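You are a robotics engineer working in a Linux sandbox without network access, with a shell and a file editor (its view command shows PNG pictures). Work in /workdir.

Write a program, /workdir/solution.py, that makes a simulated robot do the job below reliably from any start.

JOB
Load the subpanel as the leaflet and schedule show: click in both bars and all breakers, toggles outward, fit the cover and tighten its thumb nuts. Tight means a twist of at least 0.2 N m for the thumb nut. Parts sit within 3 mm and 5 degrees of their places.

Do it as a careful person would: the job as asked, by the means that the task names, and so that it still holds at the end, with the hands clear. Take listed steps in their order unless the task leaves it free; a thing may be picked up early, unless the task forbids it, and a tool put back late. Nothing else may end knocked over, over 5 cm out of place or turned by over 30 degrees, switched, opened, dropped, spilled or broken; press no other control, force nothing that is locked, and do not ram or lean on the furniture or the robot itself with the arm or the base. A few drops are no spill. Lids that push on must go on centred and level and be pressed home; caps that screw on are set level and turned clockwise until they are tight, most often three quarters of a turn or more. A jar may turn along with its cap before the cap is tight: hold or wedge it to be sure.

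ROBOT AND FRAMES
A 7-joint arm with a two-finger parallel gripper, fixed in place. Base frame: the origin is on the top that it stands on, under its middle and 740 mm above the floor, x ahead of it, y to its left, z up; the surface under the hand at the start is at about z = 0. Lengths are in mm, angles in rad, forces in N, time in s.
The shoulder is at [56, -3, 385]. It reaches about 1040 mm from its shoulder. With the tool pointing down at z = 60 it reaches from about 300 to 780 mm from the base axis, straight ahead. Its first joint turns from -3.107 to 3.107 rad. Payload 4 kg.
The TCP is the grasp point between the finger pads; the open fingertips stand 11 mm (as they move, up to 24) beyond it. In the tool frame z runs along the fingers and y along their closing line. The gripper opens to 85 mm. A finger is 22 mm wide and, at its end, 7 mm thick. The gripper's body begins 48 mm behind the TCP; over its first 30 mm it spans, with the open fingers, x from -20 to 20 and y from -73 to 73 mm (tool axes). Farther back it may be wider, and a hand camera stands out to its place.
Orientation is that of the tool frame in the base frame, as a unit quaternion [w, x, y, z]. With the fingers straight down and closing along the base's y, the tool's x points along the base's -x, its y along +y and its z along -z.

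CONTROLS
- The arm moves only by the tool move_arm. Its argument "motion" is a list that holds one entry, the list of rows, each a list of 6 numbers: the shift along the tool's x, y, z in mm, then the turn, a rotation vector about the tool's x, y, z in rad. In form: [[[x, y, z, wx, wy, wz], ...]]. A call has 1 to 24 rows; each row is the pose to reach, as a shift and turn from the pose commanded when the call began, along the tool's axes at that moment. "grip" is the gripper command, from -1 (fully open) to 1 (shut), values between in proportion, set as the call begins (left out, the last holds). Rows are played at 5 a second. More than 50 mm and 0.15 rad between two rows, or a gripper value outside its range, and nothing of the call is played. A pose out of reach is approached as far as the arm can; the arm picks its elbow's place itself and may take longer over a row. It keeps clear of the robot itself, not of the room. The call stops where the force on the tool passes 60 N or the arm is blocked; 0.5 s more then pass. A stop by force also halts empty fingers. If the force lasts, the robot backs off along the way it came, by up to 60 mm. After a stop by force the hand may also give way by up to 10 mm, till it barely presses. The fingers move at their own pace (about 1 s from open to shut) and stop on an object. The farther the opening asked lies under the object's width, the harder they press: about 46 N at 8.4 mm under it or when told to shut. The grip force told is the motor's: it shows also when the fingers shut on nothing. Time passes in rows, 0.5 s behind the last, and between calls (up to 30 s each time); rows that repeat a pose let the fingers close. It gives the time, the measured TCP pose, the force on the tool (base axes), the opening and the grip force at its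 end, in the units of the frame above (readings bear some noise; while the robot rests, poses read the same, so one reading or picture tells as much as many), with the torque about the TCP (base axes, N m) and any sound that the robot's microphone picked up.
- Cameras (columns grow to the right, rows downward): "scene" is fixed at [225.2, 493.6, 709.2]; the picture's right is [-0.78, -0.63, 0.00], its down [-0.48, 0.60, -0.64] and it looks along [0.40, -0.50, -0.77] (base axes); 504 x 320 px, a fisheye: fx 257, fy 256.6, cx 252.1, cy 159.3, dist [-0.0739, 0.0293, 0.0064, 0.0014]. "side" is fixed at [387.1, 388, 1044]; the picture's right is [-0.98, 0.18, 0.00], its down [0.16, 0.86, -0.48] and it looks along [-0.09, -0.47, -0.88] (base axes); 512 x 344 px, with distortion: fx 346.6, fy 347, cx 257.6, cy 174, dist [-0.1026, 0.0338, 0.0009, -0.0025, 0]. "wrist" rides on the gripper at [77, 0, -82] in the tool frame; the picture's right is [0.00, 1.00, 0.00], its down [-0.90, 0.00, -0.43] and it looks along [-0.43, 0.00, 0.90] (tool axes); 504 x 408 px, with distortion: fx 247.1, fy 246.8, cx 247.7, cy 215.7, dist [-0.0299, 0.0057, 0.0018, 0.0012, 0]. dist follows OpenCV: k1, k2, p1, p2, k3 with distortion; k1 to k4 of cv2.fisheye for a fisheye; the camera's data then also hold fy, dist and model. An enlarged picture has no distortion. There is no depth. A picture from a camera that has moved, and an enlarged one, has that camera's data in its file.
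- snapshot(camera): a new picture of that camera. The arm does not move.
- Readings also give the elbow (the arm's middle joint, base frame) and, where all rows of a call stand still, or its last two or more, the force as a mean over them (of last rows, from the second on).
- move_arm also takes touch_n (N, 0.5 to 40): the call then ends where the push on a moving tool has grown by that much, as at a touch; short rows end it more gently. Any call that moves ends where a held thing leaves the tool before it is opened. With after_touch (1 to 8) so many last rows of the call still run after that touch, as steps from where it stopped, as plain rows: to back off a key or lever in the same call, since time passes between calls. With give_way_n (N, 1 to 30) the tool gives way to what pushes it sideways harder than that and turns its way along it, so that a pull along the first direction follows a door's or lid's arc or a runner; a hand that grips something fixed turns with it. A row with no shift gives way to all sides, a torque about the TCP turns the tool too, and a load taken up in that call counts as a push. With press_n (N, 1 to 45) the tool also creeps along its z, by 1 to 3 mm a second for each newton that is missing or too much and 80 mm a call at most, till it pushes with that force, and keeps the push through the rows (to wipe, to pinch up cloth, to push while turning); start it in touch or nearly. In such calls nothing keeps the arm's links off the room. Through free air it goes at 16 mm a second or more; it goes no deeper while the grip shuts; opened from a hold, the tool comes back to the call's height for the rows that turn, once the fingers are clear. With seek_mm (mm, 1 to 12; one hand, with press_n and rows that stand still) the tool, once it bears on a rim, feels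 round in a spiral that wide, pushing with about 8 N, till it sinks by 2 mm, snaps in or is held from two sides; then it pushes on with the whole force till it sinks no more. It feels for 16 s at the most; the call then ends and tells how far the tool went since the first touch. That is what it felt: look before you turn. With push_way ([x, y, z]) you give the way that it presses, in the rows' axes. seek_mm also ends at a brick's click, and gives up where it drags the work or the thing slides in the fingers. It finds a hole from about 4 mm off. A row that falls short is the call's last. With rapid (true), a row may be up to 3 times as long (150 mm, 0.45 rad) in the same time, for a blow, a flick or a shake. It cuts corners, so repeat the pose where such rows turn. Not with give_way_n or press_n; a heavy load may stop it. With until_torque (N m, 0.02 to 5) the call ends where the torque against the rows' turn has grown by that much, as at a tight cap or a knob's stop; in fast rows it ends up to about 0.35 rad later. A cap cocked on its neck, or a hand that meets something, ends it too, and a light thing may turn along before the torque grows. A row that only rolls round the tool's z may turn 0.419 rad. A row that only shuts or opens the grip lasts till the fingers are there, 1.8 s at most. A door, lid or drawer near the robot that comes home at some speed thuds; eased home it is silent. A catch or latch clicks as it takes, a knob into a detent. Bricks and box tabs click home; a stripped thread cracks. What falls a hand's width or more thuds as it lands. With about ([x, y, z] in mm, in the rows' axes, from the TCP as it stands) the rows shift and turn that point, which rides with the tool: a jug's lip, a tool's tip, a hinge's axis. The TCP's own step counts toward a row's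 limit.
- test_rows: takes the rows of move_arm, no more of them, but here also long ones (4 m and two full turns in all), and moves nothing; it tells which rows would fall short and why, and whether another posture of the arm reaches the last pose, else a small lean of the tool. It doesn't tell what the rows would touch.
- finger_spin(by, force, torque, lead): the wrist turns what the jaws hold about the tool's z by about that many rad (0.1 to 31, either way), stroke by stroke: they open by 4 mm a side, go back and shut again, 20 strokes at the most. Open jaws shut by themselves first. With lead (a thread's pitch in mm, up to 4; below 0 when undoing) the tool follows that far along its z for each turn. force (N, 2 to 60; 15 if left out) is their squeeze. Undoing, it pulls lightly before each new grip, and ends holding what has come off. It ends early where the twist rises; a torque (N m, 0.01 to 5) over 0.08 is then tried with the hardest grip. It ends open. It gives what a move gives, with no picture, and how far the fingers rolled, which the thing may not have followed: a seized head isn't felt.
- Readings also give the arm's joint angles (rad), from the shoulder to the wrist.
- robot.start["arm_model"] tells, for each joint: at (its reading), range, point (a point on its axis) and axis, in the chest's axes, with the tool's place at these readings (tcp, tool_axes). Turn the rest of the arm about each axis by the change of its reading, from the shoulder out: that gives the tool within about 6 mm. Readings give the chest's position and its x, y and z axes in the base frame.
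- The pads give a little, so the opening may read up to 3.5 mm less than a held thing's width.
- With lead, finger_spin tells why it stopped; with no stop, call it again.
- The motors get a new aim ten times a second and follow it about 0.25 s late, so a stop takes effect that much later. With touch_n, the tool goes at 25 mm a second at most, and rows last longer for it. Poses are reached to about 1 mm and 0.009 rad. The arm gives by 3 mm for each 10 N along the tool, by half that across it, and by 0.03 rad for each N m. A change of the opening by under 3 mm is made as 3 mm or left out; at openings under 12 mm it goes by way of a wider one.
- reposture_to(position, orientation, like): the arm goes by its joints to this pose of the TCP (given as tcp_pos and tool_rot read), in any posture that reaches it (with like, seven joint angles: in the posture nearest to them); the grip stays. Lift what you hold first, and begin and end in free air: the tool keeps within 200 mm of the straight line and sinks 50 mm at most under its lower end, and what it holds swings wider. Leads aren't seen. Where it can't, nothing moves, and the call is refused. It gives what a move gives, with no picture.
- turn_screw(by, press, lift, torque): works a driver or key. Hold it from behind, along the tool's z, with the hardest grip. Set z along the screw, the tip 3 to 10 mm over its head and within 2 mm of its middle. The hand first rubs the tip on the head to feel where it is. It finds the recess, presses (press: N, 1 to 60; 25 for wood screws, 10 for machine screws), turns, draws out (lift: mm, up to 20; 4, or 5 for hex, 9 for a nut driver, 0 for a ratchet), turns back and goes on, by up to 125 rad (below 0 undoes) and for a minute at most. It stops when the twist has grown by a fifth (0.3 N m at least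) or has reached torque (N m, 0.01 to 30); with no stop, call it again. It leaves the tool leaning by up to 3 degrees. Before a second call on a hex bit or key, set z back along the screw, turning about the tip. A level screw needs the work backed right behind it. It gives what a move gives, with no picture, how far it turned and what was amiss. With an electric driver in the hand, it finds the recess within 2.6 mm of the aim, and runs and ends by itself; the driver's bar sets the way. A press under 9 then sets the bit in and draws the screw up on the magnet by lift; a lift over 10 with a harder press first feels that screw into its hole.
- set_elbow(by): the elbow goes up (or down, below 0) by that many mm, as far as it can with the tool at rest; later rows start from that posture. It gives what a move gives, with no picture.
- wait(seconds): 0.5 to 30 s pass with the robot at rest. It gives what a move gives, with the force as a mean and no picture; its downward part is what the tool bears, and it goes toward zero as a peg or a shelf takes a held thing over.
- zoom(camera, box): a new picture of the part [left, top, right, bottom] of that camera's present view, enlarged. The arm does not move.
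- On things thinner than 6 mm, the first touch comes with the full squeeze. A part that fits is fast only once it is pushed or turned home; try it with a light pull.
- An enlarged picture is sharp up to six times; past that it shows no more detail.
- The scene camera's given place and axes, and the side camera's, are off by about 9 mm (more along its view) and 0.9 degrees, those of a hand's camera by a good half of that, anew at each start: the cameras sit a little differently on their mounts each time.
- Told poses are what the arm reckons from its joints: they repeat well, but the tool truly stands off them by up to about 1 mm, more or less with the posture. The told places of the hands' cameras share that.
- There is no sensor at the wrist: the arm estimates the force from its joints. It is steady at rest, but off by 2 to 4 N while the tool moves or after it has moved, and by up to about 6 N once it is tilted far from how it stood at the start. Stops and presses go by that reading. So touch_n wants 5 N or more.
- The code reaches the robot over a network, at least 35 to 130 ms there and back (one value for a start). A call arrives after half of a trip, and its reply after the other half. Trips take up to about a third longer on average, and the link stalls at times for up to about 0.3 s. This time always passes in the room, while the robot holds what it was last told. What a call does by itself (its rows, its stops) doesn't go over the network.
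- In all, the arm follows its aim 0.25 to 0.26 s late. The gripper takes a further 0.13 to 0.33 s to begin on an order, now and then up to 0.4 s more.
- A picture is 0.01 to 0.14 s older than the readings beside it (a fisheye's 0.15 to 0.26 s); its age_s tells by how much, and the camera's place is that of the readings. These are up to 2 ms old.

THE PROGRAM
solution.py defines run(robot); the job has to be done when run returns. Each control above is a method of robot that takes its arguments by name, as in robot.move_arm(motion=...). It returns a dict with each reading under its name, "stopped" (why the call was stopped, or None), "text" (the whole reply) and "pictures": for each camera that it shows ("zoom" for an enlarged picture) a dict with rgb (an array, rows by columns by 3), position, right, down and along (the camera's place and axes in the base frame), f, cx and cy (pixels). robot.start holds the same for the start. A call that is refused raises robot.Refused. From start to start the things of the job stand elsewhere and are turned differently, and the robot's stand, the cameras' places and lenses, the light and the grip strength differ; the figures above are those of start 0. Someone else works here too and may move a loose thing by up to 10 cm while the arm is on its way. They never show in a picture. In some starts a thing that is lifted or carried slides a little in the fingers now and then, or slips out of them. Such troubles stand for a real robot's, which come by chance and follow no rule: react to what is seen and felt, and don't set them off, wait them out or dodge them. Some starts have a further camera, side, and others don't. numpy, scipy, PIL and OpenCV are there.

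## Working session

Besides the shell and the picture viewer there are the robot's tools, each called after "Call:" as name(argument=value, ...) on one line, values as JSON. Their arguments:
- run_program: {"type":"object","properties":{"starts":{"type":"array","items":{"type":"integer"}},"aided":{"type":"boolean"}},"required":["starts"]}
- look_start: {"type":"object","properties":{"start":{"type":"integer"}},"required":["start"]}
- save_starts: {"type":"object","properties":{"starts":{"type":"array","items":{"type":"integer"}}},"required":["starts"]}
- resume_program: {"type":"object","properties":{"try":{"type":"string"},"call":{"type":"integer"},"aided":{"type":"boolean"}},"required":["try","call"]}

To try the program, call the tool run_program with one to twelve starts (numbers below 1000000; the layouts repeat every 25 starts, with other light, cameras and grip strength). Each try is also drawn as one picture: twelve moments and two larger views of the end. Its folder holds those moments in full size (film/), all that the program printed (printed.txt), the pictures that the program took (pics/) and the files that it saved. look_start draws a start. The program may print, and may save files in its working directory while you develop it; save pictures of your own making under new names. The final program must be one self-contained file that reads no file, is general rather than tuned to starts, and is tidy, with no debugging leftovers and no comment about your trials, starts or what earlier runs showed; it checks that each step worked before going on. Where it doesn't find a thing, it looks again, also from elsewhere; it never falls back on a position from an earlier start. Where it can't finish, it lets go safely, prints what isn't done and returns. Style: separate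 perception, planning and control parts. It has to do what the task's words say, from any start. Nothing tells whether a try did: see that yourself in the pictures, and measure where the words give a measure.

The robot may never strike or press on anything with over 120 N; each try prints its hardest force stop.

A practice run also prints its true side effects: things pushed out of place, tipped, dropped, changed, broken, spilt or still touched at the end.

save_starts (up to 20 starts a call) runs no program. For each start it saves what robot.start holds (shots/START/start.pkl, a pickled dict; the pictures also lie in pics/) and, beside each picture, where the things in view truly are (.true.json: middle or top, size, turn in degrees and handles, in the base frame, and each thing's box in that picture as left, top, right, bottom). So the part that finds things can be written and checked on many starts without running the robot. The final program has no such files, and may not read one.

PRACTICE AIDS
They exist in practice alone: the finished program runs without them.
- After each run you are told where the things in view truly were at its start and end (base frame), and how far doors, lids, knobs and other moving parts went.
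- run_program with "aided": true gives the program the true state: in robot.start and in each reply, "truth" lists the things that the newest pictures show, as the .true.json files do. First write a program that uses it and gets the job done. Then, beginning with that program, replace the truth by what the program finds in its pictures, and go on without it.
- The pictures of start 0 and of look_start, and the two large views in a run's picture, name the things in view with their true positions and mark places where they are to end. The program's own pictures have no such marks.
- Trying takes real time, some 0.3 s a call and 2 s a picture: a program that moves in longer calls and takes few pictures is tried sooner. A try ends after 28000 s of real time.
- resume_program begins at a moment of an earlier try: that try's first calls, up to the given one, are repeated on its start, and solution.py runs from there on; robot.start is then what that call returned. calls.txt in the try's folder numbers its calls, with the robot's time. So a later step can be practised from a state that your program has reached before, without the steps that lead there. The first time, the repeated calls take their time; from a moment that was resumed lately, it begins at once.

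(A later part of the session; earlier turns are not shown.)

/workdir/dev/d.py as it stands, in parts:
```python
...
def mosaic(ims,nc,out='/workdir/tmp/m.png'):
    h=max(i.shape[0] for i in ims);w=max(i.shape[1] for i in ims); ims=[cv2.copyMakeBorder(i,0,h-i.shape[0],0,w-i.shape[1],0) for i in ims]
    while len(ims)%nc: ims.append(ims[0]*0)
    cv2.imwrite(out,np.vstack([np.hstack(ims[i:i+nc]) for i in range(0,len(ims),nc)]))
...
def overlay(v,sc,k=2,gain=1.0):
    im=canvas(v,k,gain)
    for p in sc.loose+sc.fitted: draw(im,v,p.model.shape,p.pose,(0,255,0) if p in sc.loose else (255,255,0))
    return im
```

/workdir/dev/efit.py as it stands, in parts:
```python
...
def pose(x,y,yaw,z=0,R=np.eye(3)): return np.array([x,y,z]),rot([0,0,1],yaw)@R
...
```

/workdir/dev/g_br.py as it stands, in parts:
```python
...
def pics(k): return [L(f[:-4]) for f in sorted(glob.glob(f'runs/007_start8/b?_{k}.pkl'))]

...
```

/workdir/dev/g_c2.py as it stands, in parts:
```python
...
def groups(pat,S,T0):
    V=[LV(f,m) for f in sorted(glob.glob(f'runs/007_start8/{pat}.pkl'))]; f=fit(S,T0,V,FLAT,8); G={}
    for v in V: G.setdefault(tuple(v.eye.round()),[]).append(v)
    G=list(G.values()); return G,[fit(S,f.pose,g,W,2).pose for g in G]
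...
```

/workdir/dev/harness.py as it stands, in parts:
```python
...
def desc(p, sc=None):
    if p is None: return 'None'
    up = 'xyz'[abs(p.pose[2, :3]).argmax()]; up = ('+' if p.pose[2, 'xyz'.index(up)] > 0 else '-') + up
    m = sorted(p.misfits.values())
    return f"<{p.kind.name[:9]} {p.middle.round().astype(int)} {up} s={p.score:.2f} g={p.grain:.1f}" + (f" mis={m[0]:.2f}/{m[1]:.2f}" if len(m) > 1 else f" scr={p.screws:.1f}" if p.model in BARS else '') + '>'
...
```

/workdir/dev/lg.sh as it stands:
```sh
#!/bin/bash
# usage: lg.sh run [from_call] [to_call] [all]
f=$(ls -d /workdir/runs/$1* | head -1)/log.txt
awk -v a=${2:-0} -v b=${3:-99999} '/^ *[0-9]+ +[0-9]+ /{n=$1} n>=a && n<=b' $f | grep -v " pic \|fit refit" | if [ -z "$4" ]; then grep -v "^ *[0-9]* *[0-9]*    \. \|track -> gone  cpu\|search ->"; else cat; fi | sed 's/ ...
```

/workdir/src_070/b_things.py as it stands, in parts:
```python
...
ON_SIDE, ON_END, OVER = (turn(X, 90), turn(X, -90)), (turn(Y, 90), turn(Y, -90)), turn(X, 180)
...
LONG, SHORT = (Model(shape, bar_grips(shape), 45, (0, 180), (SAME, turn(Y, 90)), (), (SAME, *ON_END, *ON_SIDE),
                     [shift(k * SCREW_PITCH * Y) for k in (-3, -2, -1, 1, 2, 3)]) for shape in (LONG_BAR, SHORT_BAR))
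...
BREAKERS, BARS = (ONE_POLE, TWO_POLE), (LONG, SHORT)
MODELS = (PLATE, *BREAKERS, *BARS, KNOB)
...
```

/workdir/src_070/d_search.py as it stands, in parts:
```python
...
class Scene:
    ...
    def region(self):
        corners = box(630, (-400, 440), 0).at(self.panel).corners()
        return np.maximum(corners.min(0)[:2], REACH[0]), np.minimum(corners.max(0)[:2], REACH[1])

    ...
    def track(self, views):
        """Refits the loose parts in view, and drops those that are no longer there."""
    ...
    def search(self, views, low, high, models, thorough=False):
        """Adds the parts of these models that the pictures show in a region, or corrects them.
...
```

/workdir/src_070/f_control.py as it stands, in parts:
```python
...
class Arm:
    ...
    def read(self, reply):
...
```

```bash
cd /workdir && cat > tmp/t1.py <<'EOF'
import sys; sys.path.insert(0,'/workdir/dev'); from d import *
run='071_start100057'
for fallen in ((), ON_SIDE[:1]):
  for m in BARS: m.fallen=fallen
  for a,b in ((259,260),(261,302)):
    vs=RVS(run,a,b); sc=vs[0].scene
    sc.loose=[p for p in sc.loose if p.model is not SHORT]
    t=time.time()
    spot=np.array([471,-120,45.])
    if len(vs)<3: sc.search(vs,spot-130,spot+130,MODELS[1:],thorough=True)
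    else: sc.search(vs,*sc.region(),MODELS,thorough=True)
    print(len(fallen),a,len(vs),[desc(p) for p in sc.loose if p.model in BARS],len(sc.loose),round(time.time()-t,1))
vs=RVS(run,259,260)
mosaic([overlay(v,vs[0].scene,1) for v in vs],2)
EOF
python tmp/t1.py
```

```text
0 259 2 [] 15 4.7
0 261 18 [] 15 13.5
1 259 2 ['<ground ba [ 460 -116   45] +y s=0.70 g=0.2 scr=0.0>'] 16 4.8
1 261 18 ['<ground ba [ 460 -116   45] +y s=0.55 g=1.2 scr=0.0>'] 16 13.8
```

View /workdir/tmp/m.png

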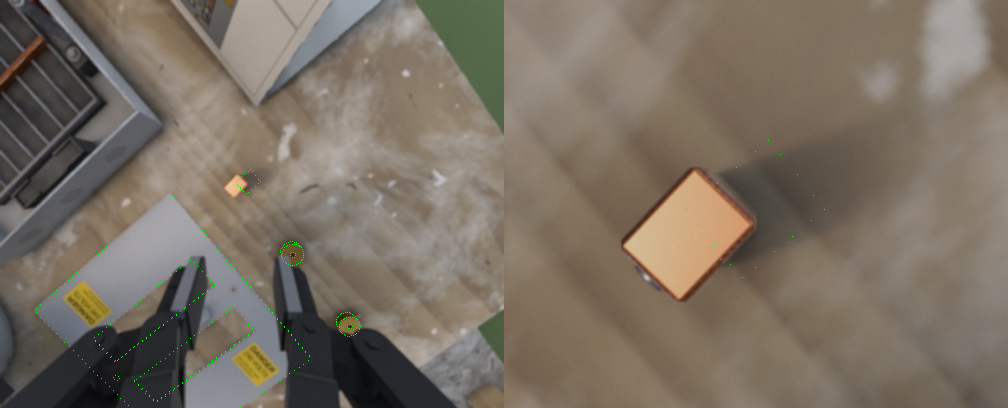

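```bash
cd /workdir && cat > tmp/t2.py <<'EOF'
import sys,re; sys.path.insert(0,'/workdir/dev'); from d import *
runs=sorted(glob.glob('runs/0[67][0-9]_*'))[int(sys.argv[1])::2]
for m in BARS: m.fallen=ON_SIDE[:1]
n=0
for r in runs:
    run=r.split('/')[1]
    try: lines=open(r+'/log.txt').read().split('\n')
    except: continue
    step=None;pics=[];spot=None
    for l in lines:
        if '===== ' in l: step=int(l.split('===== ')[1].split()[0])
        if step not in (0,1): continue
        m=re.search(r' inspect <.*?\[\s*(\S+)\s+(\S+)\s+(\S+)\]',l)
        if m: spot=np.array(m.groups(),float);pics=[]
        if spot is not None and ' pic ' in l:
            pics.append(int(l.split()[0]))
            if len(pics)==2:
                vs=[RV(run,k) for k in pics]; sc=vs[0].scene
                sc.track(vs); sc.search(vs,spot-130,spot+130,BARS,thorough=True); n+=1
                odd=[desc(p) for p in sc.loose if p.model in BARS and abs(p.pose[2,1])>0.9]
                if odd: print(run,pics,spot,odd,flush=True)
                spot=None
print(n)
EOF
(python tmp/t2.py 0 > tmp/o0.txt &  python tmp/t2.py 1 > tmp/o1.txt; wait); cat tmp/o0.txt tmp/o1.txt | cut -c1-200
```

```text
060_start458 [173, 174] [ 508. -321.   45.] ['<ground ba [ 508 -320   45] +y s=0.81 g=0.2 scr=0.0>']
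063_start466 [74, 75] [478. 136.   7.] ['<neutral b [524 131  70] +y s=0.58 g=0.4 scr=0.0>', '<neutral b [443 135  70] +y s=0.56 g=0.4 scr=0.0>']
063_start468 [150, 151] [488. -31.  45.] ['<ground ba [488 -32  45] +y s=0.76 g=0.2 scr=0.0>']
063_start470 [123, 124] [  0. 475.  45.] ['<ground ba [  3 474  45] +y s=0.82 g=0.2 scr=0.0>']
071_start100021 [158, 159] [449. -90.  70.] ['<neutral b [446 -91  70] -y s=0.67 g=0.2 scr=0.0>', '<neutral b [430 -27  70] +y s=0.50 g=0.2 scr=0.0>']
071_start100035 [85, 86] [490.   2.   9.] ['<neutral b [522  13  70] +y s=0.56 g=0.3 scr=0.0>']
071_start100087 [128, 129] [ 16. 449.  45.] ['<ground ba [ 17 449  45] -y s=0.73 g=0.2 scr=0.0>']
55
060_start453 [85, 86] [469. -31.   7.] ['<neutral b [520 -26  70] +y s=0.53 g=0.3 scr=0.0>']
060_start461 [191, 192] [420. 103.  45.] ['<ground ba [420 101  45] -y s=0.74 g=0.2 scr=0.0>']
063_start467 [151, 152] [ 569. -170.   45.] ['<ground ba [ 568 -171   45] +y s=0.78 g=0.2 scr=0.0>']
063_start469 [84, 85] [472. -67.   7.] ['<neutral b [507 -68  70] +y s=0.55 g=0.4 scr=0.0>']
063_start469 [111, 112] [  36. -387.   70.] ['<neutral b [  37 -387   70] +y s=0.86 g=0.2 scr=0.0>']
063_start469 [135, 136] [ 37. 454.  70.] ['<neutral b [ 36 455  70] +y s=0.63 g=0.2 scr=0.0>']
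063_start471 [109, 110] [450. -90.  70.] ['<neutral b [448 -90  70] +y s=0.67 g=0.2 scr=0.0>']
063_start475 [97, 98] [ 122. -511.   70.] ['<neutral b [ 122 -511   70] +y s=0.53 g=0.2 scr=0.0>']
071_start100032 [159, 160] [ 593. -280.   45.] ['<ground ba [ 592 -280   45] -y s=0.78 g=0.2 scr=0.0>']
071_start100046 [106, 107] [450. -90.  70.] ['<neutral b [448 -91  70] +y s=0.62 g=0.2 scr=0.0>']
071_start100057 [104, 105] [ 452. -120.   70.] ['<neutral b [ 451 -119   70] +y s=0.78 g=0.2 scr=0.0>']
071_start100057 [259, 260] [ 471. -120.   45.] ['<ground ba [ 460 -116   45] +y s=0.70 g=0.2 scr=0.0>']
58
```

```bash
cd /workdir && sed -n '/^def grip_costs/,/^def plan_strokes/p' src/e_plan.py
```

```text
def grip_costs(poses, grips, obstacles, in_panel=False, leeway=0.0, hover=20.0):
    """How awkward each grip is on the part at each pose; infinite where it can't be taken.
    A grip that is already taken gets some leeway, since it is never quite as planned."""
    poses = np.reshape(poses, (-1, 4, 4))
    if not len(poses):
        return np.zeros((0, len(grips)))
    tools = poses[:, None] @ np.array([grip.pose for grip in grips])
    backed = tools @ shift(-APPROACH * Z)
    room = np.minimum(Posture(backed).room, Posture(shift(hover * Z) @ tools).room)
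    costs = np.where(room > -0.5 - leeway / 1.5, Posture(tools).strain(1 - leeway), np.inf).reshape(len(poses), -1)
    costs += np.array([grip.drawback for grip in grips]) + (5 if in_panel else 1.2) * (1 + tools[..., 2, 2])
    costs[tools[..., 2, 2] > (-0.7 if in_panel else 0.05) + 0.02 * leeway] = np.inf
    obstacles = obstacles + TABLE
    for width, opening, mine in by_size(grips, in_panel):
        for body, where in ((fingers(width), tools), (hand(opening), tools), (hand(opening), backed)):
            chosen = np.isfinite(costs) & mine
            if chosen.any():
                gaps = body.gaps(where[chosen], obstacles, 12)
                costs[chosen] += np.where(gaps > (1 if in_panel else 2) - leeway, (12 - gaps) / 30, np.inf)
    chosen = np.isfinite(costs)
    if chosen.any():
        costs[chosen] += np.where(Posture(tools[chosen]).forearm_gap(obstacles) > 15, 0, np.inf)
    return costs


def makeshift(grip, pose):
    """A grip as it is, less deep, or turned a little, and clear of the table: ways out of a tight spot."""
    turns = [(X, 0)] + [(axis, side * angle) for axis, angles in ((X, (7, 14)), (Y, (5, 10)), (Z, (6, 12, 18, 24)))
                        for angle in angles for side in (-1, 1)]
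    for (axis, angle), back in itertools.product(turns, (0, 5)):
        tool = grip.pose @ about((fingertip(grip.width) - 7) * Z, turn(axis, angle)) @ shift(-back * Z)
        skew = abs(angle) * (axis is not Y)
        variant = Grip(tool, grip.width, grip.drawback + skew / 15 + back / 10, False, 2 + skew / 2)
        rise = 1.5 - (fingers(variant.opening()) + fingers(int(grip.width))).at(pose @ tool).corners()[:, 2].min()
        if rise < 5.5:
            yield replace(variant, pose=shift(max(rise, 0) * pose[2, :3]) @ tool)


def nips(shape, pose):
    """Grips from above on any two opposite faces of a part's bulk, even if only by a corner."""
    body, grips = shape.body, []
    bulk = body[body.half.prod(1) > 0.15 * body.half.prod(1).max()]
    for (middle, half, axes), k in itertools.product(zip(bulk.middle, bulk.half, bulk.axes), range(3)):
        spans = [np.outer(np.linspace(-half[j], half[j], min(int(half[j] / 3) + 1, 13)), axes[:, j])
                 for j in (k - 1, k - 2)]
        for (sin, cos), a, b in itertools.product(map(sine_cosine, range(0, 360, 15)), *spans):
            toward_hand, tip = sin * axes[:, k - 1] + cos * axes[:, k - 2], middle + a + b
            if pose[2, :3] @ toward_hand > 0.4 and half[k] < 39:
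                lever = np.linalg.norm(tip + 10 * toward_hand - shape.middle)
                grips += pinches(axes[:, k], 2 * half[k], toward_hand, tip, 1 + lever / 20, False)
    return [replace(grip, play=2) for grip in grips]


def take_hold(grips, body):
    """Tells for each grip whether the open fingers pass a solid, and both pads then find it."""
    tools, sound = np.array([grip.pose for grip in grips]), np.zeros(len(grips), bool)
    for width, opening, mine in by_size(grips):
        pad = box(9, (width / 2 - 6, width / 2), (fingertip(width) - 30, fingertip(width) - 4))
        sound[mine] = ((fingers(opening).gaps(tools[mine], body) > 1) & (pad.gaps(tools[mine], body) < -1.5)
                       & (pad.at(turn(Z, 180)).gaps(tools[mine], body) < -1.5))
    return sound


def free_spots(scene, part, count=5):
    """Roomy spots on the table, within easy reach and not far out of the part's way."""
    grid = np.array([(x, y, 0) for x in range(-520, 521, 20) for y in range(-280, 341, 20)])
    spots = apply(scene.panel, grid)
    room = scene.solids(without=part).distance(spots + 10 * Z).min(0)
    out = np.linalg.norm(spots[:, :2] - SHOULDER[:2], axis=1)
    detour = sum(np.linalg.norm(spots - point, axis=1) for point in (part.middle, scene.panel[:3, 3]))
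    cost = detour / 400 + np.maximum(abs(out - 450) - 60, 0) / 50 + np.maximum(130 - room, 0) / 30
    cost[(room < 62) | (abs(np.arctan2(spots[:, 1], spots[:, 0] - SHOULDER[0])) > 2.1)] = np.inf
    chosen = []
    while len(chosen) < count and np.isfinite(cost.min()):
        chosen.append((spots[cost.argmin()], cost.min()))
        cost[np.linalg.norm(spots - chosen[-1][0], axis=1) < 90] = np.inf
    return chosen


def drop_offs(scene, part, held):
    """Poses of the tool, best first, from which a part can be lowered onto the table just as it is held."""
    reach = (fingers(int(held.width)) + part.model.shape.body.at(inverse(held.pose))).corners()[:, 2].max()
    tools = np.reshape([shift(spot + (reach + 25) * Z) @ turn(Z, yaw) @ DOWN
                        for spot, _ in free_spots(scene, part) for yaw in range(0, 360, 90)], (-1, 4, 4))
    return tools[np.argsort(Posture(tools).strain())] if len(tools) else tools


def drags(scene, part):
    """Ways to draw a part into the open with the shut fingers on its top, best first: poses of the tool, and shifts."""
    obstacles, body, shut = scene.solids(without=part), part.body, hand(0)
    spots, normals = body[body.half.prod(1).argmax()].faces(0.7)
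    turns = [turn(Z, swing) @ turn(Y, slant) @ turn(Z, roll) @ DOWN
             for slant in range(0, 61, 15) for swing in range(0, 360, 30) for roll in range(0, 360, 90)]
    tips = [shut[[0, 7]].at(pose).corners() for pose in turns]
    tips = [tip[tip[:, 2] < tip[:, 2].min() + 0.1].mean(0) for tip in tips]
    tools = np.array([shift(spot - tip) @ pose
                      for spot in spots[normals[:, 2] > 0.7] for pose, tip in zip(turns, tips)])
    options = []
    for way in (70 * heading(angle) for angle in range(0, 360, 15)):
        steps = np.array([shift(share * way) for share in np.linspace(0, 1, 8)])
        room = body.gaps(steps, obstacles, 80)
        if room.min() > min(room[0], 2) - 1:
            costs = np.where(shut.gaps(tools, body) > -0.5, tools[:, 2, 2] - room[-1] / 20, np.inf)
            costs -= (tools[:, :3, 3] + fingertip(0) * tools[:, :3, 2] - part.middle) @ way / 2000     # pull, not push
            for poses in (tools @ shift(-APPROACH * Z), *(step @ tools for step in steps[[0, 3, 7]])):
                posture = Posture(poses)
                clear = (shut.gaps(poses, obstacles, 5) > 3) & (posture.forearm_gap(obstacles) > 15)
                costs += np.where(clear, posture.strain() / 4, np.inf)
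            options += [(costs[k], tools[k], way) for k in np.argsort(costs)[:2] if np.isfinite(costs[k])]
    return [option[1:] for option in sorted(options, key=lambda option: option[0])]


class Transfer:
    """The cheapest chain of grips and stops on the table that takes a part to its place, or,
    with no place, just out of the way."""
    STOP = 2.0

    def __init__(self, scene, part, place):
        self.model, self.obstacles = part.model, scene.solids(without=part)
        self.goals = place.seats(scene.panel) if place else []
        stops = [(shift(spot) @ turn(Z, yaw) @ rest, cost / 3) for spot, cost in free_spots(scene, part)
                 for rest in part.model.rests(part.model.parked) for yaw in range(0, 360, 30)]
        stops = [(pose, cost) for pose, cost in stops if part.model.shape.body.gaps(pose, self.obstacles)[0] > 10]
        self.poses = np.array(self.goals + [pose for pose, _ in stops])
        self.costs = self.costs_at_targets(self.model.grips)
        toll = np.array([0.0] * len(self.goals) + [self.STOP + cost for _, cost in stops])
        self.remaining = np.where(toll > 0, np.inf, 0) if place else toll
        for _ in range(4):
            self.once_held = (self.costs + self.remaining[:, None]).min(0)
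            if place:
                self.remaining = np.where(toll > 0, toll + (self.costs + self.once_held).min(1), 0)

    def costs_at_targets(self, grips, leeway=0.0):
        unfit = [0 if grip.firm else np.inf for grip in grips]
        return np.vstack([grip_costs(self.goals, grips, self.obstacles, True, leeway, self.model.hover) + unfit,
                          grip_costs(self.poses[len(self.goals):], grips, self.obstacles, False, leeway)])

    def grips(self, part):
        """The grips that can be taken on the part as it lies, best first."""
        grips = list(self.model.grips)
        costs = grip_costs(part.pose, grips, self.obstacles)[0] + (np.inf if part.lodged else self.once_held)
        if np.isfinite(costs).sum() < 3:
            shape = self.model.shape
            others = [variant for grip in grips for variant in makeshift(grip, part.pose)] + nips(shape, part.pose)
            roomy, tight = (grip_costs(part.pose, others, self.obstacles, False, leeway)[0] for leeway in (0, 1.2))
            now = np.where(take_hold(others, shape.body), np.minimum(roomy, tight + 3), np.inf)
            best = np.argsort(now)[:400]
            others = [others[k] for k in best]
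            later = (self.costs_at_targets(others, leeway=0.5) + self.remaining[:, None]).min(0, initial=np.inf)
            grips, costs = grips + others, np.r_[costs, now[best] + later + 2]
        return [grips[k] for k in np.argsort(costs) if np.isfinite(costs[k])]

    def targets(self, held):
        """Where to take the part, which is held like this, best first, and whether that is its place."""
        costs = self.costs_at_targets([held], leeway=1.5)[:, 0] + self.remaining
        return [(self.poses[k], k < len(self.goals)) for k in np.argsort(costs) if np.isfinite(costs[k])]


def longest_stroke(nut, grip, obstacles):
    """The yaw of the grip on the nut from which it can be turned farthest clockwise, and how far."""
    yaws = np.arange(360, -360, -10)
    tools = np.array([nut @ turn(Z, yaw) @ grip.pose for yaw in yaws])
    posture, best, run = Posture(tools), (0, 0), 0
    free = (hand(grip.opening()).gaps(tools, obstacles) > 1.5) & (posture.forearm_gap(obstacles) > 15)
    free &= posture.room > 0
    for k in range(1, len(yaws)):
        run = run + 10 if free[k - 1] and free[k] else 0
        best = max(best, (run, yaws[k] + run))
    return best[::-1]


def plan_strokes(nut, obstacles):
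```

```bash
cd /workdir && grep -n -A8 "^def resting" src/*.py; sed -n '/^def fingertip/,/^CAMERA_ON_TOOL/p' src/b_things.py | head -60; sed -n '/^def breaker(/,/^def /p' src/b_things.py | head -30; grep -n "SINGLE\|DOUBLE" src/b_things.py | head -5
```

```text
src/b_things.py:159:def resting(shape, tip):
src/b_things.py-160-    """The pose in which the shape, tipped over like this, lies on the table above the origin."""
src/b_things.py-161-    corners = apply(tip, shape.body.corners())
src/b_things.py-162-    middle = (corners.min(0) + corners.max(0)) / 2
src/b_things.py-163-    return shift(-middle[0], -middle[1], -corners[:, 2].min()) @ tip
src/b_things.py-164-
src/b_things.py-165-
src/b_things.py-166-@dataclass(eq=False)
src/b_things.py-167-class Grip:
def fingertip(opening):
    """How far the fingertips stand beyond the TCP: they swing forward as they close."""
    return np.sqrt(57.5 ** 2 - (opening / 2 - 5.5) ** 2) - 33.2


def link(a, b, half_width, half_thickness):
    """A finger link between two (y, z) points of the tool frame."""
    a, b = np.array([0, *a]), np.array([0, *b])
    return box(half_width, half_thickness, np.linalg.norm(b - a) / 2).at(frame((a + b) / 2, X, b - a))


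@lru_cache(maxsize=None)
def fingers(opening):
    pad, tip = opening / 2, fingertip(opening)
    swing = np.arccos((pad - 5.5) / 57.5) - 0.98
    knuckle = (30.6 + 31.8 * np.cos(swing), 31.8 * np.sin(swing) - 83.3)
    return mirrored(solid(
        box(11, (pad, pad + 7.5), (tip - 15, tip)),
        box(11, (pad, pad + 13), (tip - 38, tip - 15)),
        box(14, (pad + 1, pad + 15), (tip - 52, tip - 37)),
        link((pad + 8, tip - 42), (pad + 30, tip - 51), 14, 7),
        link((13, -78), (pad + 8, tip - 44), 20, 6),
        link((pad + 26, tip - 51), knuckle, 14, 7),
        box(14, (25, knuckle[0] + 7), (-95, knuckle[1] + 5))), Y)


@lru_cache(maxsize=None)
def hand(opening):
    """Fingers, palm, camera and wrist in the tool frame."""
    return fingers(opening) + solid(box(30, 38, (-90, -64)), box(39, 39, (-150, -90)), box(42, 42, (-350, -150)),
                                    box((35, 102), 26, (-135, -70)), box((35, 85), 46, (-185, -145)))


class Shape:
    """A solid with points along the edges that a camera can see on it: those of its boxes, and
    rings (middle, radius, normal). `warm` is the part that is copper or yellow; the rest is grey."""

    def __init__(self, body, step, bevel=0.0, rings=(), drawn=None, warm=Boxes()):
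        self.body, self.warm = body, warm
        self.drawn = body if drawn is None else drawn
        corners = body.corners()
        self.low, self.high = corners.min(0), corners.max(0)
        self.middle, self.radius = (self.low + self.high) / 2, np.linalg.norm(self.high - self.low) / 2
        rows = [self.box_edges(step, bevel)] + [self.ring_edge(step, *ring) for ring in rings]
        self.sharp, self.points, pieces, self.discs = (np.vstack(column) for column in zip(*rows))
        self.tangents, self.lengths = unit(pieces), np.linalg.norm(pieces, axis=1)
        self.outline = ~self.discs.any(1)       # `discs` holds radius times normal for the small rings

    def box_edges(self, step, bevel):
        rows = []
        for middle, half, axes in zip(self.drawn.middle, self.drawn.half, self.drawn.axes):
            for along, s, t in itertools.product(range(3), (-1, 1), (-1, 1)):
                count = int(2 * (half[along] - 1) / step + 0.6)
                u, v = s * axes[:, along - 1], t * axes[:, along - 2]
                for k in range(count):
                    run = (half[along] - 1) * ((2 * k + 1) / count - 1)
                    rows.append([middle + run * axes[:, along] + half[along - 1] * u + half[along - 2] * v,
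                                 axes[:, along] * 2 * half[along] / count, u, v])
        point, piece, u, v = np.reshape(rows, (-1, 4, 3)).transpose(1, 0, 2)
        filled = sum((self.drawn.distance(point + 0.2 * (s * u + t * v)) == 0).any(0).astype(int)
147:SINGLE, DOUBLE = breaker_shape(1), breaker_shape(2)
265:                            (turn(Z, 180),)) for shape in (SINGLE, DOUBLE))
```

```bash
cd /workdir && W=170 dev/lg.sh 071_start468 380 440 all | grep -v "track ->\|search ->" | head -90
```

```text
 380 803 . 3 p [308.6 290.1 115.5] F [-0.4 0.4 -0.5] Tz -0.16 op 49.3 q [ 0.8 0.7 -0.1 2.1 0.1 0.4 -1. ] el 714
 380 803 fill ===== 5 15 A breaker left column, place 4
 380 803 inspect <15 A brea [211 691 12] -y s=0.42 g=1.2 mis=0.26/1.97>
 381 807 . 12 p [196.2 644.6 169.4] F [-1.7 -0.4 -0.7] Tz -0.02 op 49.3 q [ 1.2 0.9 -0.3 1.4 0.4 0.6 -0.5] el 652
 383 807 inspect -> <15 A brea [210 690 12] -y s=0.56 g=0.3 mis=0.10/1.75> cpu=6.0
 383 807 pick_up <15 A brea [210 690 12] -y s=0.56 g=0.3 mis=0.10/1.75>
 384 814 . 1 grip=-0.27 p [196.4 644.2 170.1] F [-1.5 -0.4 -1.1] Tz -0.03 op 54.1 q [ 1.2 0.9 -0.3 1.4 0.4 0.6 -0.5] el 652
 385 816 . 5 p [219.7 699.3 59.7] F [ 0. 0.1 -0.8] Tz -0.07 op 54.1 q [ 1.4 1.2 -0.1 1. 0.4 0.8 -0.8] el 537
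 386 816 fit confirm s=0.78 seen=0.29 [-1. 0.1 0.3 -0. 0.9 0. ]
 386 816 fit confirm s=0.63 seen=0.29 [ 0.1 0. 0. 0. -0. 0. ]
 387 817 . 1 p [219.6 700.4 61.3] F [-0.5 -0.4 -0.1] Tz -0.06 op 54.1 q [ 1.4 1.2 -0.1 1. 0.4 0.8 -0.8] el 537
 388 819 . 7 touch_n=12 p [226.1 706.6 27.2] F [-0.5 -1.1 0.1] Tz 0.14 op 54.1 q [ 1.4 1.3 -0.1 0.9 0.4 0.8 -0.8] el 507
 389 820 . 1 p [225.8 707.5 27. ] F [-0.4 -1.3 -0.3] Tz 0.09 op 54.1 q [ 1.4 1.3 -0.1 0.9 0.4 0.8 -0.8] el 506
 390 822 . 1 grip=1.0 p [225.8 707.5 26.9] F [-0.3 -1.5 0.1] Tz 0.1 op 42.2 q [ 1.4 1.3 -0.1 0.9 0.4 0.8 -0.8] el 506
 391 823 . 3 p [225.5 707.6 47.5] F [-0.7 0.3 -2.1] Tz -0.08 op 42.2 q [ 1.4 1.2 -0.1 0.9 0.4 0.8 -0.8] el 520
 391 823 pick_up -> w=42 tilt=15 cpu=0.9
 392 840 . 20 p [600.4 145.4 253.1] F [-0.2 0.5 -1.2] Tz -0.09 op 42.2 q [-0. 0.7 -0.4 1.4 0.2 1. 0.5] el 701
 393 841 . set_elbow by=300 p [600.3 145.7 253.3] F [-1. 0.4 -1.6] Tz -0.12 op 42.2 q [ 0. 0.7 -0.4 1.4 0.2 1. 0.6] el 705 OOR row 1
 394 845 . 20 p [ 519.9 -251.1 52.3] F [-0.1 -0.4 -0.5] Tz -0.06 op 42.2 q [-0.9 1. -0.4 1.5 0.1 0.6 1.6] el 597
 395 847 . set_elbow by=300 p [ 519.8 -251.2 52.8] F [-0.3 -0.5 0. ] Tz 0.01 op 42.2 q [-0.7 1. -0.1 1.6 -0.3 0.7 2. ] el 612 OOR row 1
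 396 847 in_hand s=0.56 seen=0.15 w=97 [ 0. -0.3 -1. 0. -0.1 0. ] 
 396 847 carry -> place=False tilt=15 cpu=12.7
 396 847 set_down 
 397 849 . 1 p [ 520.8 -249.9 53.3] F [-0.3 -0.1 -0.4] Tz -0.01 op 42.2 q [-0.7 1. -0.1 1.6 -0.3 0.7 2. ] el 613
 398 852 . 13 touch_n=8.0 p [ 521.1 -250.2 26.8] F [-0.5 -0.3 -0.5] Tz -0.04 op 42.2 q [-0.7 1.1 -0.1 1.5 -0.3 0.6 2. ] el 593 stopped in row 12: touch
 398 852 let_go snaps=5 pops=0
 399 853 . 1 grip=-0.27 p [ 521.1 -250.2 26.8] F [-0.2 0. -0.8] Tz -0.03 op 54.1 q [-0.7 1.1 -0.1 1.5 -0.3 0.6 2. ] el 593
 400 854 . 3 p [ 515.4 -257.6 60.8] F [-1.3 0.6 -0.1] Tz -0.27 op 54.1 q [-0.7 1. -0.1 1.6 -0.3 0.7 2. ] el 618
 400 854 pick_up <15 A brea [ 509 -271 12] -y s=0.56 g=0.3 mis=0.10/1.75>
 401 860 . 23 p [ 508.9 -234.4 68.8] F [-0.4 0.6 -0.2] Tz 0.01 op 54.1 q [-0.1 1.1 0.5 1.5 -0.4 0.9 0.6] el 591
 402 862 . set_elbow by=300 p [ 509.4 -234.8 69. ] F [-0.3 -0.2 -0.7] Tz 0.12 op 54.1 q [-0.2 1. 0.3 1.5 -0.2 0.9 0.4] el 607 OOR row 1
 403 867 . 23 p [ 538.9 -218.9 51.4] F [ 0.1 -0.1 -0.9] Tz 0.03 op 54.1 q [ 0.4 1.5 1.1 1.3 -0.5 1.1 -1.7] el 407
 404 870 . set_elbow by=300 p [ 539.2 -218.8 52. ] F [-0.2 0.9 -0.8] Tz 0.11 op 54.1 q [ 0. 1.2 0.1 1.3 0.7 1.2 -2.5] el 521 OOR row 1
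 405 870 fit confirm s=0.78 seen=0.43 [-0.2 1.2 1. 0. 0. 0. ]
 405 870 fit confirm s=0.69 seen=0.43 [ 0. -0.3 -0.1 -0. -0. 0. ]
 406 871 . 1 p [ 540. -217.9 51. ] F [ 0.8 1. -0.5] Tz 0.03 op 54.1 q [ 0. 1.2 0.1 1.2 0.7 1.2 -2.5] el 520
 407 873 . 8 touch_n=12 p [ 527. -239.5 25.9] F [-0.4 1.2 -0.5] Tz 0.1 op 54.1 q [-0. 1.3 0.1 1.3 0.7 1.1 -2.5] el 505
 408 874 . 1 p [ 527.3 -239.2 25.8] F [-0.1 0.9 0.1] Tz 0.02 op 54.1 q [-0. 1.3 0.1 1.3 0.7 1.1 -2.5] el 504
 409 876 . 1 grip=1.0 p [ 527.2 -239.1 25.7] F [-0.1 1.3 0.2] Tz 0.03 op 42.2 q [-0. 1.3 0.1 1.3 0.7 1.1 -2.5] el 504
 410 877 . 3 p [ 527.4 -238.9 45.7] F [ 0.1 1. -1. ] Tz -0.12 op 42.2 q [-0. 1.2 0.1 1.3 0.7 1.1 -2.5] el 521
 410 877 pick_up -> w=42 tilt=45 cpu=0.7
 411 881 . 14 p [457.1 49.3 172.4] F [ 0.5 1.2 -2.7] Tz 0.25 op 42.2 q [-0.1 1. -0.5 1.4 0.4 1.5 -1.3] el 617
 412 882 . set_elbow by=300 p [456.9 48.7 171.4] F [ 0.7 0.8 -3.4] Tz 0.15 op 42.2 q [ 0. 0.9 -0.3 1.4 0.3 1.5 -1.2] el 631 OOR row 1
 413 885 . 13 p [299. 290. 159.3] F [-0.8 -0.2 -1.3] Tz -0.02 op 42.2 q [ 0.2 1.1 -0.7 1.5 0.1 1.3 -0.8] el 582
 414 887 . set_elbow by=300 p [299. 290.4 159.6] F [-0.3 0.5 -2.8] Tz 0.08 op 42.2 q [ 0.4 1. -0.3 1.5 -0.2 1.3 -0.5] el 617 OOR row 1
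 415 887 in_hand s=0.83 seen=0.39 w=425 [ 0. 0.1 -0.3 -0. -0.1 0. ] 
 415 887 carry -> place=True tilt=45 cpu=1.2
 415 887 install 
 415 887 fit install s=0.62 seen=0.23 [-0.2 0.3 0.5 0. -0. -0.1]
 416 889 . 1 p [296.6 291.6 160.2] F [ 0.2 1.2 -3.3] Tz 0.16 op 42.2 q [ 0.4 1. -0.3 1.5 -0.2 1.3 -0.5] el 618
 417 892 . 14 touch_n=10 p [296.5 291. 92.7] F [-0.8 2.2 -2.2] Tz 0.23 op 42.2 q [ 0.4 1.1 -0.3 1.5 -0.2 1.2 -0.5] el 571
 418 893 . 1 p [299. 291.5 91. ] F [-1.3 1.4 -2.8] Tz 0.12 op 42.2 q [ 0.4 1.1 -0.3 1.5 -0.2 1.2 -0.5] el 568
 419 895 . 6 touch_n=8.0 p [298.7 291.8 88. ] F [-0.2 1.5 -1.9] Tz 0.04 op 42.2 q [ 0.4 1.1 -0.2 1.5 -0.2 1.2 -0.5] el 566 stopped in row 5: touch
 420 895 in_hand s=0.74 seen=0.14 w=132 [-0. 0.3 -0.1 0. 0.1 0. ] 
 421 904 . 5 press_n=10 push_way= seek_mm=3 p [297.7 292.4 87.3] F [-2. -0.7 0.7] Tz -0.21 op 42.2 q [ 0.4 1.1 -0.2 1.5 -0.2 1.2 -0.5] el 563 the tool went since the firs
 422 906 . 5 press_n=32 push_way= p [297.3 292.8 85.5] F [-5.8 -5.3 30.5] Tz -0.34 op 42.2 q [ 0.4 1.1 -0.2 1.5 -0.2 1.2 -0.5] el 561 heard: snap, snap
 422 906 let_go snaps=7 pops=2
 423 906 . 1 p [297.2 292.7 85.7] F [-5.9 -0.6 11.8] Tz -0.29 op 42.2 q [ 0.4 1.1 -0.2 1.5 -0.2 1.2 -0.5] el 562
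 424 907 . 1 p [297.1 292.6 85.9] F [-5.4 2.4 4.3] Tz -0.25 op 42.2 q [ 0.4 1.1 -0.2 1.5 -0.2 1.2 -0.5] el 563
 425 908 . 1 p [297.1 292.6 86. ] F [-5.1 2.9 1.7] Tz -0.24 op 42.2 q [ 0.4 1.1 -0.2 1.5 -0.2 1.2 -0.5] el 563
 426 909 . 1 p [297.1 292.6 86. ] F [-4.9 1.4 -0.5] Tz -0.25 op 42.2 q [ 0.4 1.1 -0.2 1.5 -0.2 1.2 -0.5] el 563
 427 911 . 1 grip=-0.15 p [296.8 292.6 86. ] F [-1. 0.5 -1.2] Tz -0.01 op 49.3 q [ 0.4 1.1 -0.2 1.5 -0.2 1.2 -0.5] el 564
 428 912 . 3 p [324.1 291.6 110. ] F [-0.8 2. -2.9] Tz 0.07 op 49.3 q [ 0.4 1.1 -0.2 1.4 -0.2 1.4 -0.5] el 569
 429 916 . 15 p [335.6 291.2 117.1] F [-1.5 0.1 -1.5] Tz 0.07 op 49.3 q [ 0.8 0.7 -0. 2. 0. 0.4 -0.8] el 711
 430 916 fit confirm s=0.77 seen=0.27 [-0.1 0. -0.2 0. -0. 0.2]
 430 916 fit confirm s=0.55 seen=0.27 [-0.1 -0.1 -0. -0. -0. -0.1]
 431 917 . 1 p [335.5 291.1 117. ] F [-1.6 0. -1.4] Tz 0.07 op 49.3 q [ 0.8 0.7 -0. 2. 0. 0.4 -0.8] el 711
 432 919 . 8 touch_n=12 p [335.8 291.2 81.3] F [ 0.3 0.2 -1.2] Tz -0.06 op 49.3 q [ 0.8 0.8 -0. 2. 0. 0.3 -0.8] el 686
 433 920 . 1 p [335.6 291.1 81.3] F [ 0.3 0.2 -0.9] Tz -0.06 op 49.3 q [ 0.8 0.8 -0. 2. 0. 0.3 -0.8] el 686
 434 922 . 1 grip=1.0 p [335.1 291.3 81.7] F [-1.2 -0.6 -1.6] Tz 0.15 op 42.2 q [ 0.8 0.8 0. 2. 0. 0.3 -0.8] el 687
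 435 923 . 5 press_n=32 push_way= p [335.1 291.4 81.3] F [-6.5 -7. 33.9] Tz -0.24 op 42.2 q [ 0.8 0.8 0. 2. 0. 0.3 -0.8] el 686
 436 925 . 5 press_n=45 push_way= p [335.1 291.4 81.2] F [-8.1 -8.7 45.6] Tz -0.27 op 42.2 q [ 0.8 0.8 0. 2. 0. 0.3 -0.8] el 686
 436 925 let_go snaps=7 pops=2
 437 926 . 2 p [335.1 291.4 80.9] F [-1.9 0.7 5.1] Tz 0.16 op 42.2 q [ 0.8 0.8 0. 2. 0. 0.3 -0.8] el 687
 438 927 . 1 p [335.2 291.4 80.7] F [-1.2 -0.1 2.2] Tz 0.11 op 42.2 q [ 0.8 0.8 0. 2. 0. 0.3 -0.8] el 686
 439 929 . 1 grip=-0.15 p [335.2 291.4 80.5] F [-0.8 -0.2 -1. ] Tz -0.1 op 49.3 q [ 0.8 0.8 0. 2. 0. 0.3 -0.8] el 686
 440 930 . 3 p [334.3 289.6 115. ] F [-0.7 0.7 -0.4] Tz -0.11 op 49.3 q [ 0.8 0.7 -0. 2. 0. 0.4 -0.8] el 710
```

```bash
cd /workdir && cat > tmp/t3.py <<'EOF'
import glob,re,collections
c=collections.Counter()
for f in sorted(glob.glob('runs/0[4-9]*/log.txt')):
    step=None
    for l in open(f):
        if '===== ' in l: step=int(l.split('===== ')[1].split()[0]); tilt=None
        m=re.search(r'carry -> place=True tilt=(\d+)',l)
        if m and step and 2<=step<=13:
            tilt=int(m.group(1)); c[(tilt+3)//7*7]+=1
            if tilt>40: print(f[5:21],step,tilt,l.split()[0])
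        if 'heard' in l and 'pop' in l.split('heard')[1]: print('   POP',f[5:21],step,tilt,l.split()[0],l.split('heard')[1].strip())
print(sorted(c.items()))
EOF
python tmp/t3.py | tail -60
```

```text
   POP 045_start329/log 6 0 440 : pop, pop stopped in row 5: it sank and bears again, or is held from two sides; the commanded pose is now the measured one
046_start339/log 2 45 230
046_start339/log 4 45 338
   POP 046_start339/log 4 45 344 : pop
   POP 046_start339/log 4 45 387 : pop
046_start340/log 8 45 448
   POP 048_start340/log 6 8 713 : pop stops so far: 1, the hardest at 60 N
049_start403/log 2 45 201
049_start418/log 3 45 261
054_start432/log 3 45 247
   POP 054_start435/log 7 8 504 : pop
054_start435/log 8 45 611
054_start438/log 8 45 497
054_start439/log 2 45 226
058_start440/log 8 45 462
058_start450/log 9 45 589
   POP 058_start450/log 9 45 595 : pop stopped in row 5: it sank and bears again, or is held from two sides; the commanded pose is now the measured one
063_start464/log 2 45 231
063_start465/log 8 45 544
063_start468/log 3 45 331
   POP 063_start468/log 13 8 1067 : pop stopped in row 5: it sank and bears again, or is held from two sides; the commanded pose is now the measured one
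071_start100035/ 10 45 618
071_start100090/ 3 45 323
   POP 071_start100090/ 3 45 336 : pop
071_start100090/ 8 45 544
071_start468/log 5 45 415
   POP 071_start468/log 5 45 421 : pop, pop stopped in row 5: it sank and bears again, or is held from two sides; the commanded pose is now the measured one
[(0, 418), (7, 355), (14, 128), (21, 36), (28, 65), (35, 9), (42, 18)]
```

```bash
cd /workdir && sed -n '/^@dataclass/,$p' src/c_vision.py | head -190; grep -n "^LOADED" -B1 -A3 src/*.py
```

```text
@dataclass
class Edges:
    """What pictures show across a shape's edges: per edge point, the nearest steps in colour."""
    point: np.ndarray
    across: np.ndarray
    pixel: np.ndarray       # mm per pixel across the edge
    length: np.ndarray      # of the point's piece of edge, in pixels
    offset: np.ndarray
    strength: np.ndarray

    @staticmethod
    def joined(parts):
        return Edges(*(np.concatenate(column) for column in zip(*(vars(part).values() for part in parts))))

    def match(self, moved, spread):
        """Offset and weight of the step that suits each point best once it has moved across."""
        spread = np.maximum(spread, 0.7 * self.pixel)[:, None]
        weight = self.strength * np.exp(-0.5 * ((self.offset - moved[..., None]) / spread) ** 2)
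        best = weight.argmax(-1)
        return self.offset[np.arange(len(self.point)), best], weight.max(-1)

    def slopes(self, pivot):
        """How far each point moves across its edge for a shift, and a turn about the pivot."""
        return np.hstack([self.across, np.cross(self.point - pivot, self.across)])


def find_edges(shape, pose, view, reach, blockers):
    """Looks for colour steps within `reach` of each visible edge point; None if there are few."""
    eye = apply(inverse(pose), view.eye)
    sight, grain = unit(shape.points - eye), np.linalg.norm(shape.points - eye, axis=1) / view.focal[0]
    facing = np.linalg.norm(np.cross(sight, shape.tangents), axis=1)
    resolved = shape.outline | (abs((sight * shape.discs).sum(1)) > 2.5 * grain)
    seen = (facing > 0.3) & resolved & view.frames(apply(pose, shape.points))
    seen[seen] = ~shape.body.grown(-0.15).hide(shape.sharp[seen], eye)
    seen[seen] = view.shows(apply(pose, shape.points[seen]), blockers)
    if seen.sum() < 6:
        return None
    point, tangent = apply(pose, shape.points[seen]), shape.tangents[seen] @ pose[:3, :3].T
    across = unit(np.cross(point - view.eye, tangent))
    at = view.project(point)
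    along = unit(view.project(point + 0.5 * tangent) - at)
    normal = along[:, ::-1] * [-1, 1]
    per_mm = ((view.project(point + 0.5 * across) - at) * normal).sum(1) * 2
    normal, pixel = normal * np.sign(per_mm)[:, None], 1 / abs(per_mm)
    span = int(np.clip(reach / np.median(pixel), 2, 60)) + 2
    run = np.arange(-span, span + 0.1, 0.5)
    grid = (at[:, None, None] + run[:, None, None] * normal[:, None, None]
            + np.array([-1.5, 0, 1.5])[:, None] * along[:, None, None])
    strip = view.sample(view.tone, grid)
    profile = strip.mean(2)
    step = np.linalg.norm(profile[:, 2:] - profile[:, :-2], axis=2)
    askew = np.linalg.norm(strip[:, 2:-2, 2] - strip[:, 2:-2, 0], axis=2) / 3
    before, here, after = step[:, :-2], step[:, 1:-1], step[:, 2:]
    peak = (here > before) & (here >= after)
    offset = run[2:-2] + 0.25 * (before - after) / np.minimum(before + after - 2 * here, -1e-6)
    clear = np.maximum(here - askew, 0) * peak
    strength = clear ** 2 / (clear ** 2 + 0.3 ** 2)
    order = np.argsort(-strength * (1 - 0.3 * abs(run[2:-2]) / span), axis=1)[:, :5]
    strength = np.pad(np.take_along_axis(strength, order, 1), ((0, 0), (0, 5 - order.shape[1])))
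    offset = np.pad(np.take_along_axis(offset * peak, order, 1), ((0, 0), (0, 5 - order.shape[1])))
    return Edges(point, across, pixel, (shape.lengths * facing / grain)[seen], offset * pixel[:, None], strength)


def settle(edges, slopes, spread, start=None, known=0.0, worth=20):
    """Least squares on the matched steps, drawn ever tighter. The unknowns are scaled so that
    1 is their usual size; `known` is how far they have strayed from their usual value already.
    The points err together, so they count as no more than `worth` independent ones."""
    change = np.zeros(slopes.shape[1]) if start is None else start
    for width in np.geomspace(max(spread, 0.25), 0.25, 6):
        offset, weight = edges.match(slopes @ change, width)
        weight = weight * worth / max(weight.sum(), worth) / (0.25 * edges.pixel ** 2 + 0.25 ** 2)
        system = slopes.T @ (slopes * weight[:, None]) + np.eye(len(change))
        change = np.linalg.solve(system, slopes.T @ (weight * offset) - known)
    return change


def scan(edges, slopes, reach):
    """The best of a grid of values of the first three unknowns, and the grid's step in mm."""
    step = max(reach / 5, 0.8 * np.median(edges.pixel))
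    ticks = np.arange(-int(reach / step), int(reach / step) + 1) * step
    scale = np.percentile(abs(slopes[:, :3]), 95, axis=0) + 1e-3
    grid = np.array(list(itertools.product(*[ticks[abs(ticks) <= 3 * s] / s for s in scale])))
    some = slice(None, None, len(slopes) // 200 + 1)
    few = Edges(*(column[some] for column in vars(edges).values()))
    votes = few.match(grid @ slopes[some, :3].T, 0.6 * step)[1] @ few.length
    return np.pad(grid[votes.argmax()], (0, slopes.shape[1] - 3)), step


def freedom(shifts, turns):
    """The ways that a thing may move, as columns (shift, turn in rad) of their usual size. The
    first two shifts and the first turn are the ones that are searched widely."""
    columns = [np.r_[v, 0, 0, 0] for v in shifts] + [np.r_[0, 0, 0, np.radians(v)] for v in turns]
    columns.insert(2, columns.pop(len(shifts)))
    return np.column_stack(columns)


FLAT = freedom([10 * X, 10 * Y], [10 * Z])
NEARLY_FLAT = freedom([2 * X, 2 * Y, 0.6 * Z], [2 * Z, 0.15 * X, 0.15 * Y])
ALMOST_FIXED = freedom([1.5 * X, 1.5 * Y, 1.0 * Z], [0.3 * Z, 0.15 * X, 0.15 * Y])
ANY_WAY = freedom([10 * X, 10 * Y, 10 * Z], [10 * Z, 5 * X, 5 * Y])


@dataclass
class Fit:
    pose: np.ndarray
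    score: float = 0.0      # the share of the visible edges that the pictures bear out
    seen: float = 0.0       # how many edge points were visible, against all in the shape's outline
    weight: float = 0.0     # how many pixels of edge speak for it, beyond what chance gives


def fit(shape, pose, views, ways, reach, blockers=Boxes()):
    """Moves the shape in the given ways until its edges lie on those of the pictures."""
    result, total = Fit(pose), np.zeros(ways.shape[1])
    for window in [reach] + [w for w in (3.0, 1.2) if w < reach]:
        found = [find_edges(shape, result.pose, view, 1.3 * window, blockers) for view in views]
        if not any(found):
            return Fit(result.pose)
        edges = Edges.joined([part for part in found if part])
        pivot = apply(result.pose, shape.middle)
        slopes = edges.slopes(pivot) @ ways
        start, spread = scan(edges, slopes, window) if window == reach > 1.5 else (None, window / 3)
        change = settle(edges, slopes, spread, start, total)
        total += change
        motion = ways @ change
        matched = edges.match(slopes @ change, 0.4)[1]
        result = Fit(shift(motion[:3]) @ about(pivot, twist(motion[3:])) @ result.pose, matched.mean(),
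                     len(slopes) / shape.outline.sum(), (matched - 0.3) @ edges.length)
    return result


def fit_in_hand(shape, grip, was_up, view, blockers):
    """Where a part lies between the pads, and whether it has slid there. Unless it has, its slant and
    its height along `was_up` (in its own frame) are known from the table that it was taken off."""
    pose, closing = view.tool @ inverse(grip.pose), view.tool[:3, 1]
    up = pose[:3, :3] @ was_up
    level = np.cross(closing, up)
    unmoved = fit(shape, pose, [view], freedom([2 * level, 0.6 * up, 0.5 * closing],
                                               [0.15 * closing, 0.3 * up, 0.15 * level]), 4, blockers)
    ways = freedom([2 * level, 2 * up, 0.5 * closing], [2.5 * closing, 0.4 * up, 0.4 * level])
    pinch = apply(view.tool, (fingertip(grip.width) - 7) * Z)
    guesses = [shift(-drop * unit(Z - closing * closing[2])) @ about(pinch, turn(closing, angle)) @ pose
               for drop in range(0, 36, 5) for angle in np.r_[-45:46:7.5]]
    fits = [fit(shape, guess, [view], ways, 4, blockers) for guess in guesses
            if shape.body.at(guess).distance(pinch[None]).min() < 9]
    moved = max(fits, key=lambda each: each.weight, default=unmoved)
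    distance, angle = difference(moved.pose @ shift(shape.middle), unmoved.pose @ shift(shape.middle))
    slid = moved.weight > (1.35 if distance > 3 or angle > 7 else 2.2) * unmoved.weight + 20
    return moved if slid else unmoved, slid


def sight_panel(guess, view, reach):
    """The panel as one picture shows it, within `reach` of the guess and either way round. Its slots
    repeat, so the fit begins at many places, and the best of these go on."""
    steps, fits = np.arange(-reach, reach + 1, 20), []
    starts = [guess @ shift(x, y, 0) for x, y in itertools.product(steps, steps)]
    for ways, window, keep in ((FLAT, 12, 5), (ANY_WAY, 6, 4), (ANY_WAY, 4, 1)):
        fits = sorted((fit(PANEL, start, [view], ways, window) for start in starts), key=lambda each: -each.weight)
        starts = [shift(depth * unit(view.eye - guess[:3, 3])) @ each.pose @ turn(Z, yaw)
                  for each in fits[:keep] for depth in (-12, 0, 12) for yaw in (0, 180)]
    return fits[0]


def calibrate(sightings):
    """How the camera sits on its mount, and where the panel stands, from pictures of the panel, each with
    its pose in the camera's frame. At each the arm may have been a little off its readings."""
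    def motion(values, usual_shift, usual_turn):
        return shift(usual_shift * values[:3]) @ twist(np.radians(usual_turn) * values[3:])

    def poses(unknowns):
        return motion(unknowns[:6], 6, 0.7), first @ motion(np.r_[unknowns[6:8], 0, 0, 0, unknowns[8]], 50, 20)

    def errors(unknowns):
        (mount, panel), rows = poses(unknowns), [unknowns]
        for (view, seen), slip in zip(sightings, unknowns[9:].reshape(-1, 6)):
            there = apply(seen, marks)
            due = apply(inverse(view.told @ motion(slip, 0.5, 0.06) @ mount) @ panel, marks)
            framed = view.frames(apply(view.pose, there))
            rows.append((due * there[:, 2:] / due[:, 2:] - there)[framed, :2].ravel() / 0.3)
        return np.concatenate(rows)

    marks = (PANEL_HULL + box(84, 90, (4, 20)) + box(40, 40, (14, 20))).corners()
    first = flattened(sightings[0][0].pose @ sightings[0][1])
    return poses(least_squares(errors, np.zeros(9 + 6 * len(sightings)), loss='soft_l1', f_scale=2).x)


src/b_things.py-339-# What shows of the loaded panel through the cover.
src/b_things.py:340:LOADED = Shape(solid(*(place.kind.model.shape.body.at(place.pose) for place in PLACES if place.kind.model in BREAKERS)),
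src/b_things.py-341-               step=5, bevel=0.35, rings=[(np.array([0, side * STUD, STUD_TOP]), 3.0) for side in (-1, 1)])
```

```bash
cd /workdir && cat > tmp/t4.py <<'EOF'
import re,glob,sys
import numpy as np
for f in sorted(glob.glob('runs/0[3-9]*/log.txt')):
    lines=open(f).read().split('\n')
    cur=[];k=0;early=None
    for l in lines:
        if '=====' in l: k=0;early=None
        m=re.search(r'\. (\d+) (.*?)p \[([^\]]*)\] F \[([^\]]*)\] Tz (\S+) op (\S+)',l)
        if m:
            op=float(m.group(6))
            if 'grip=1.0' in l: cur=[]
            cur.append((op,'until' in l or 'grip=' in l))
        if 'twist ->' in l:
            k+=1; nar=99;trig=False
            for op,reset in cur:
                nar=op if reset else min(nar,op)
                if op>max(nar+0.6,25.9): trig=True
            if trig and early is None: early=(k,[c[0] for c in cur])
            if '-> True' in l and (early is None or early[0]!=k): print(f[5:21],k,early)
EOF
python tmp/t4.py | cut -c1-200 | tail -30
```

```text
063_start466/log 18 (17, [26.4, 25.9, 25.9, 26.4, 26.8, 26.8, 26.4, 25.6, 25.2, 25.6, 25.2])
```

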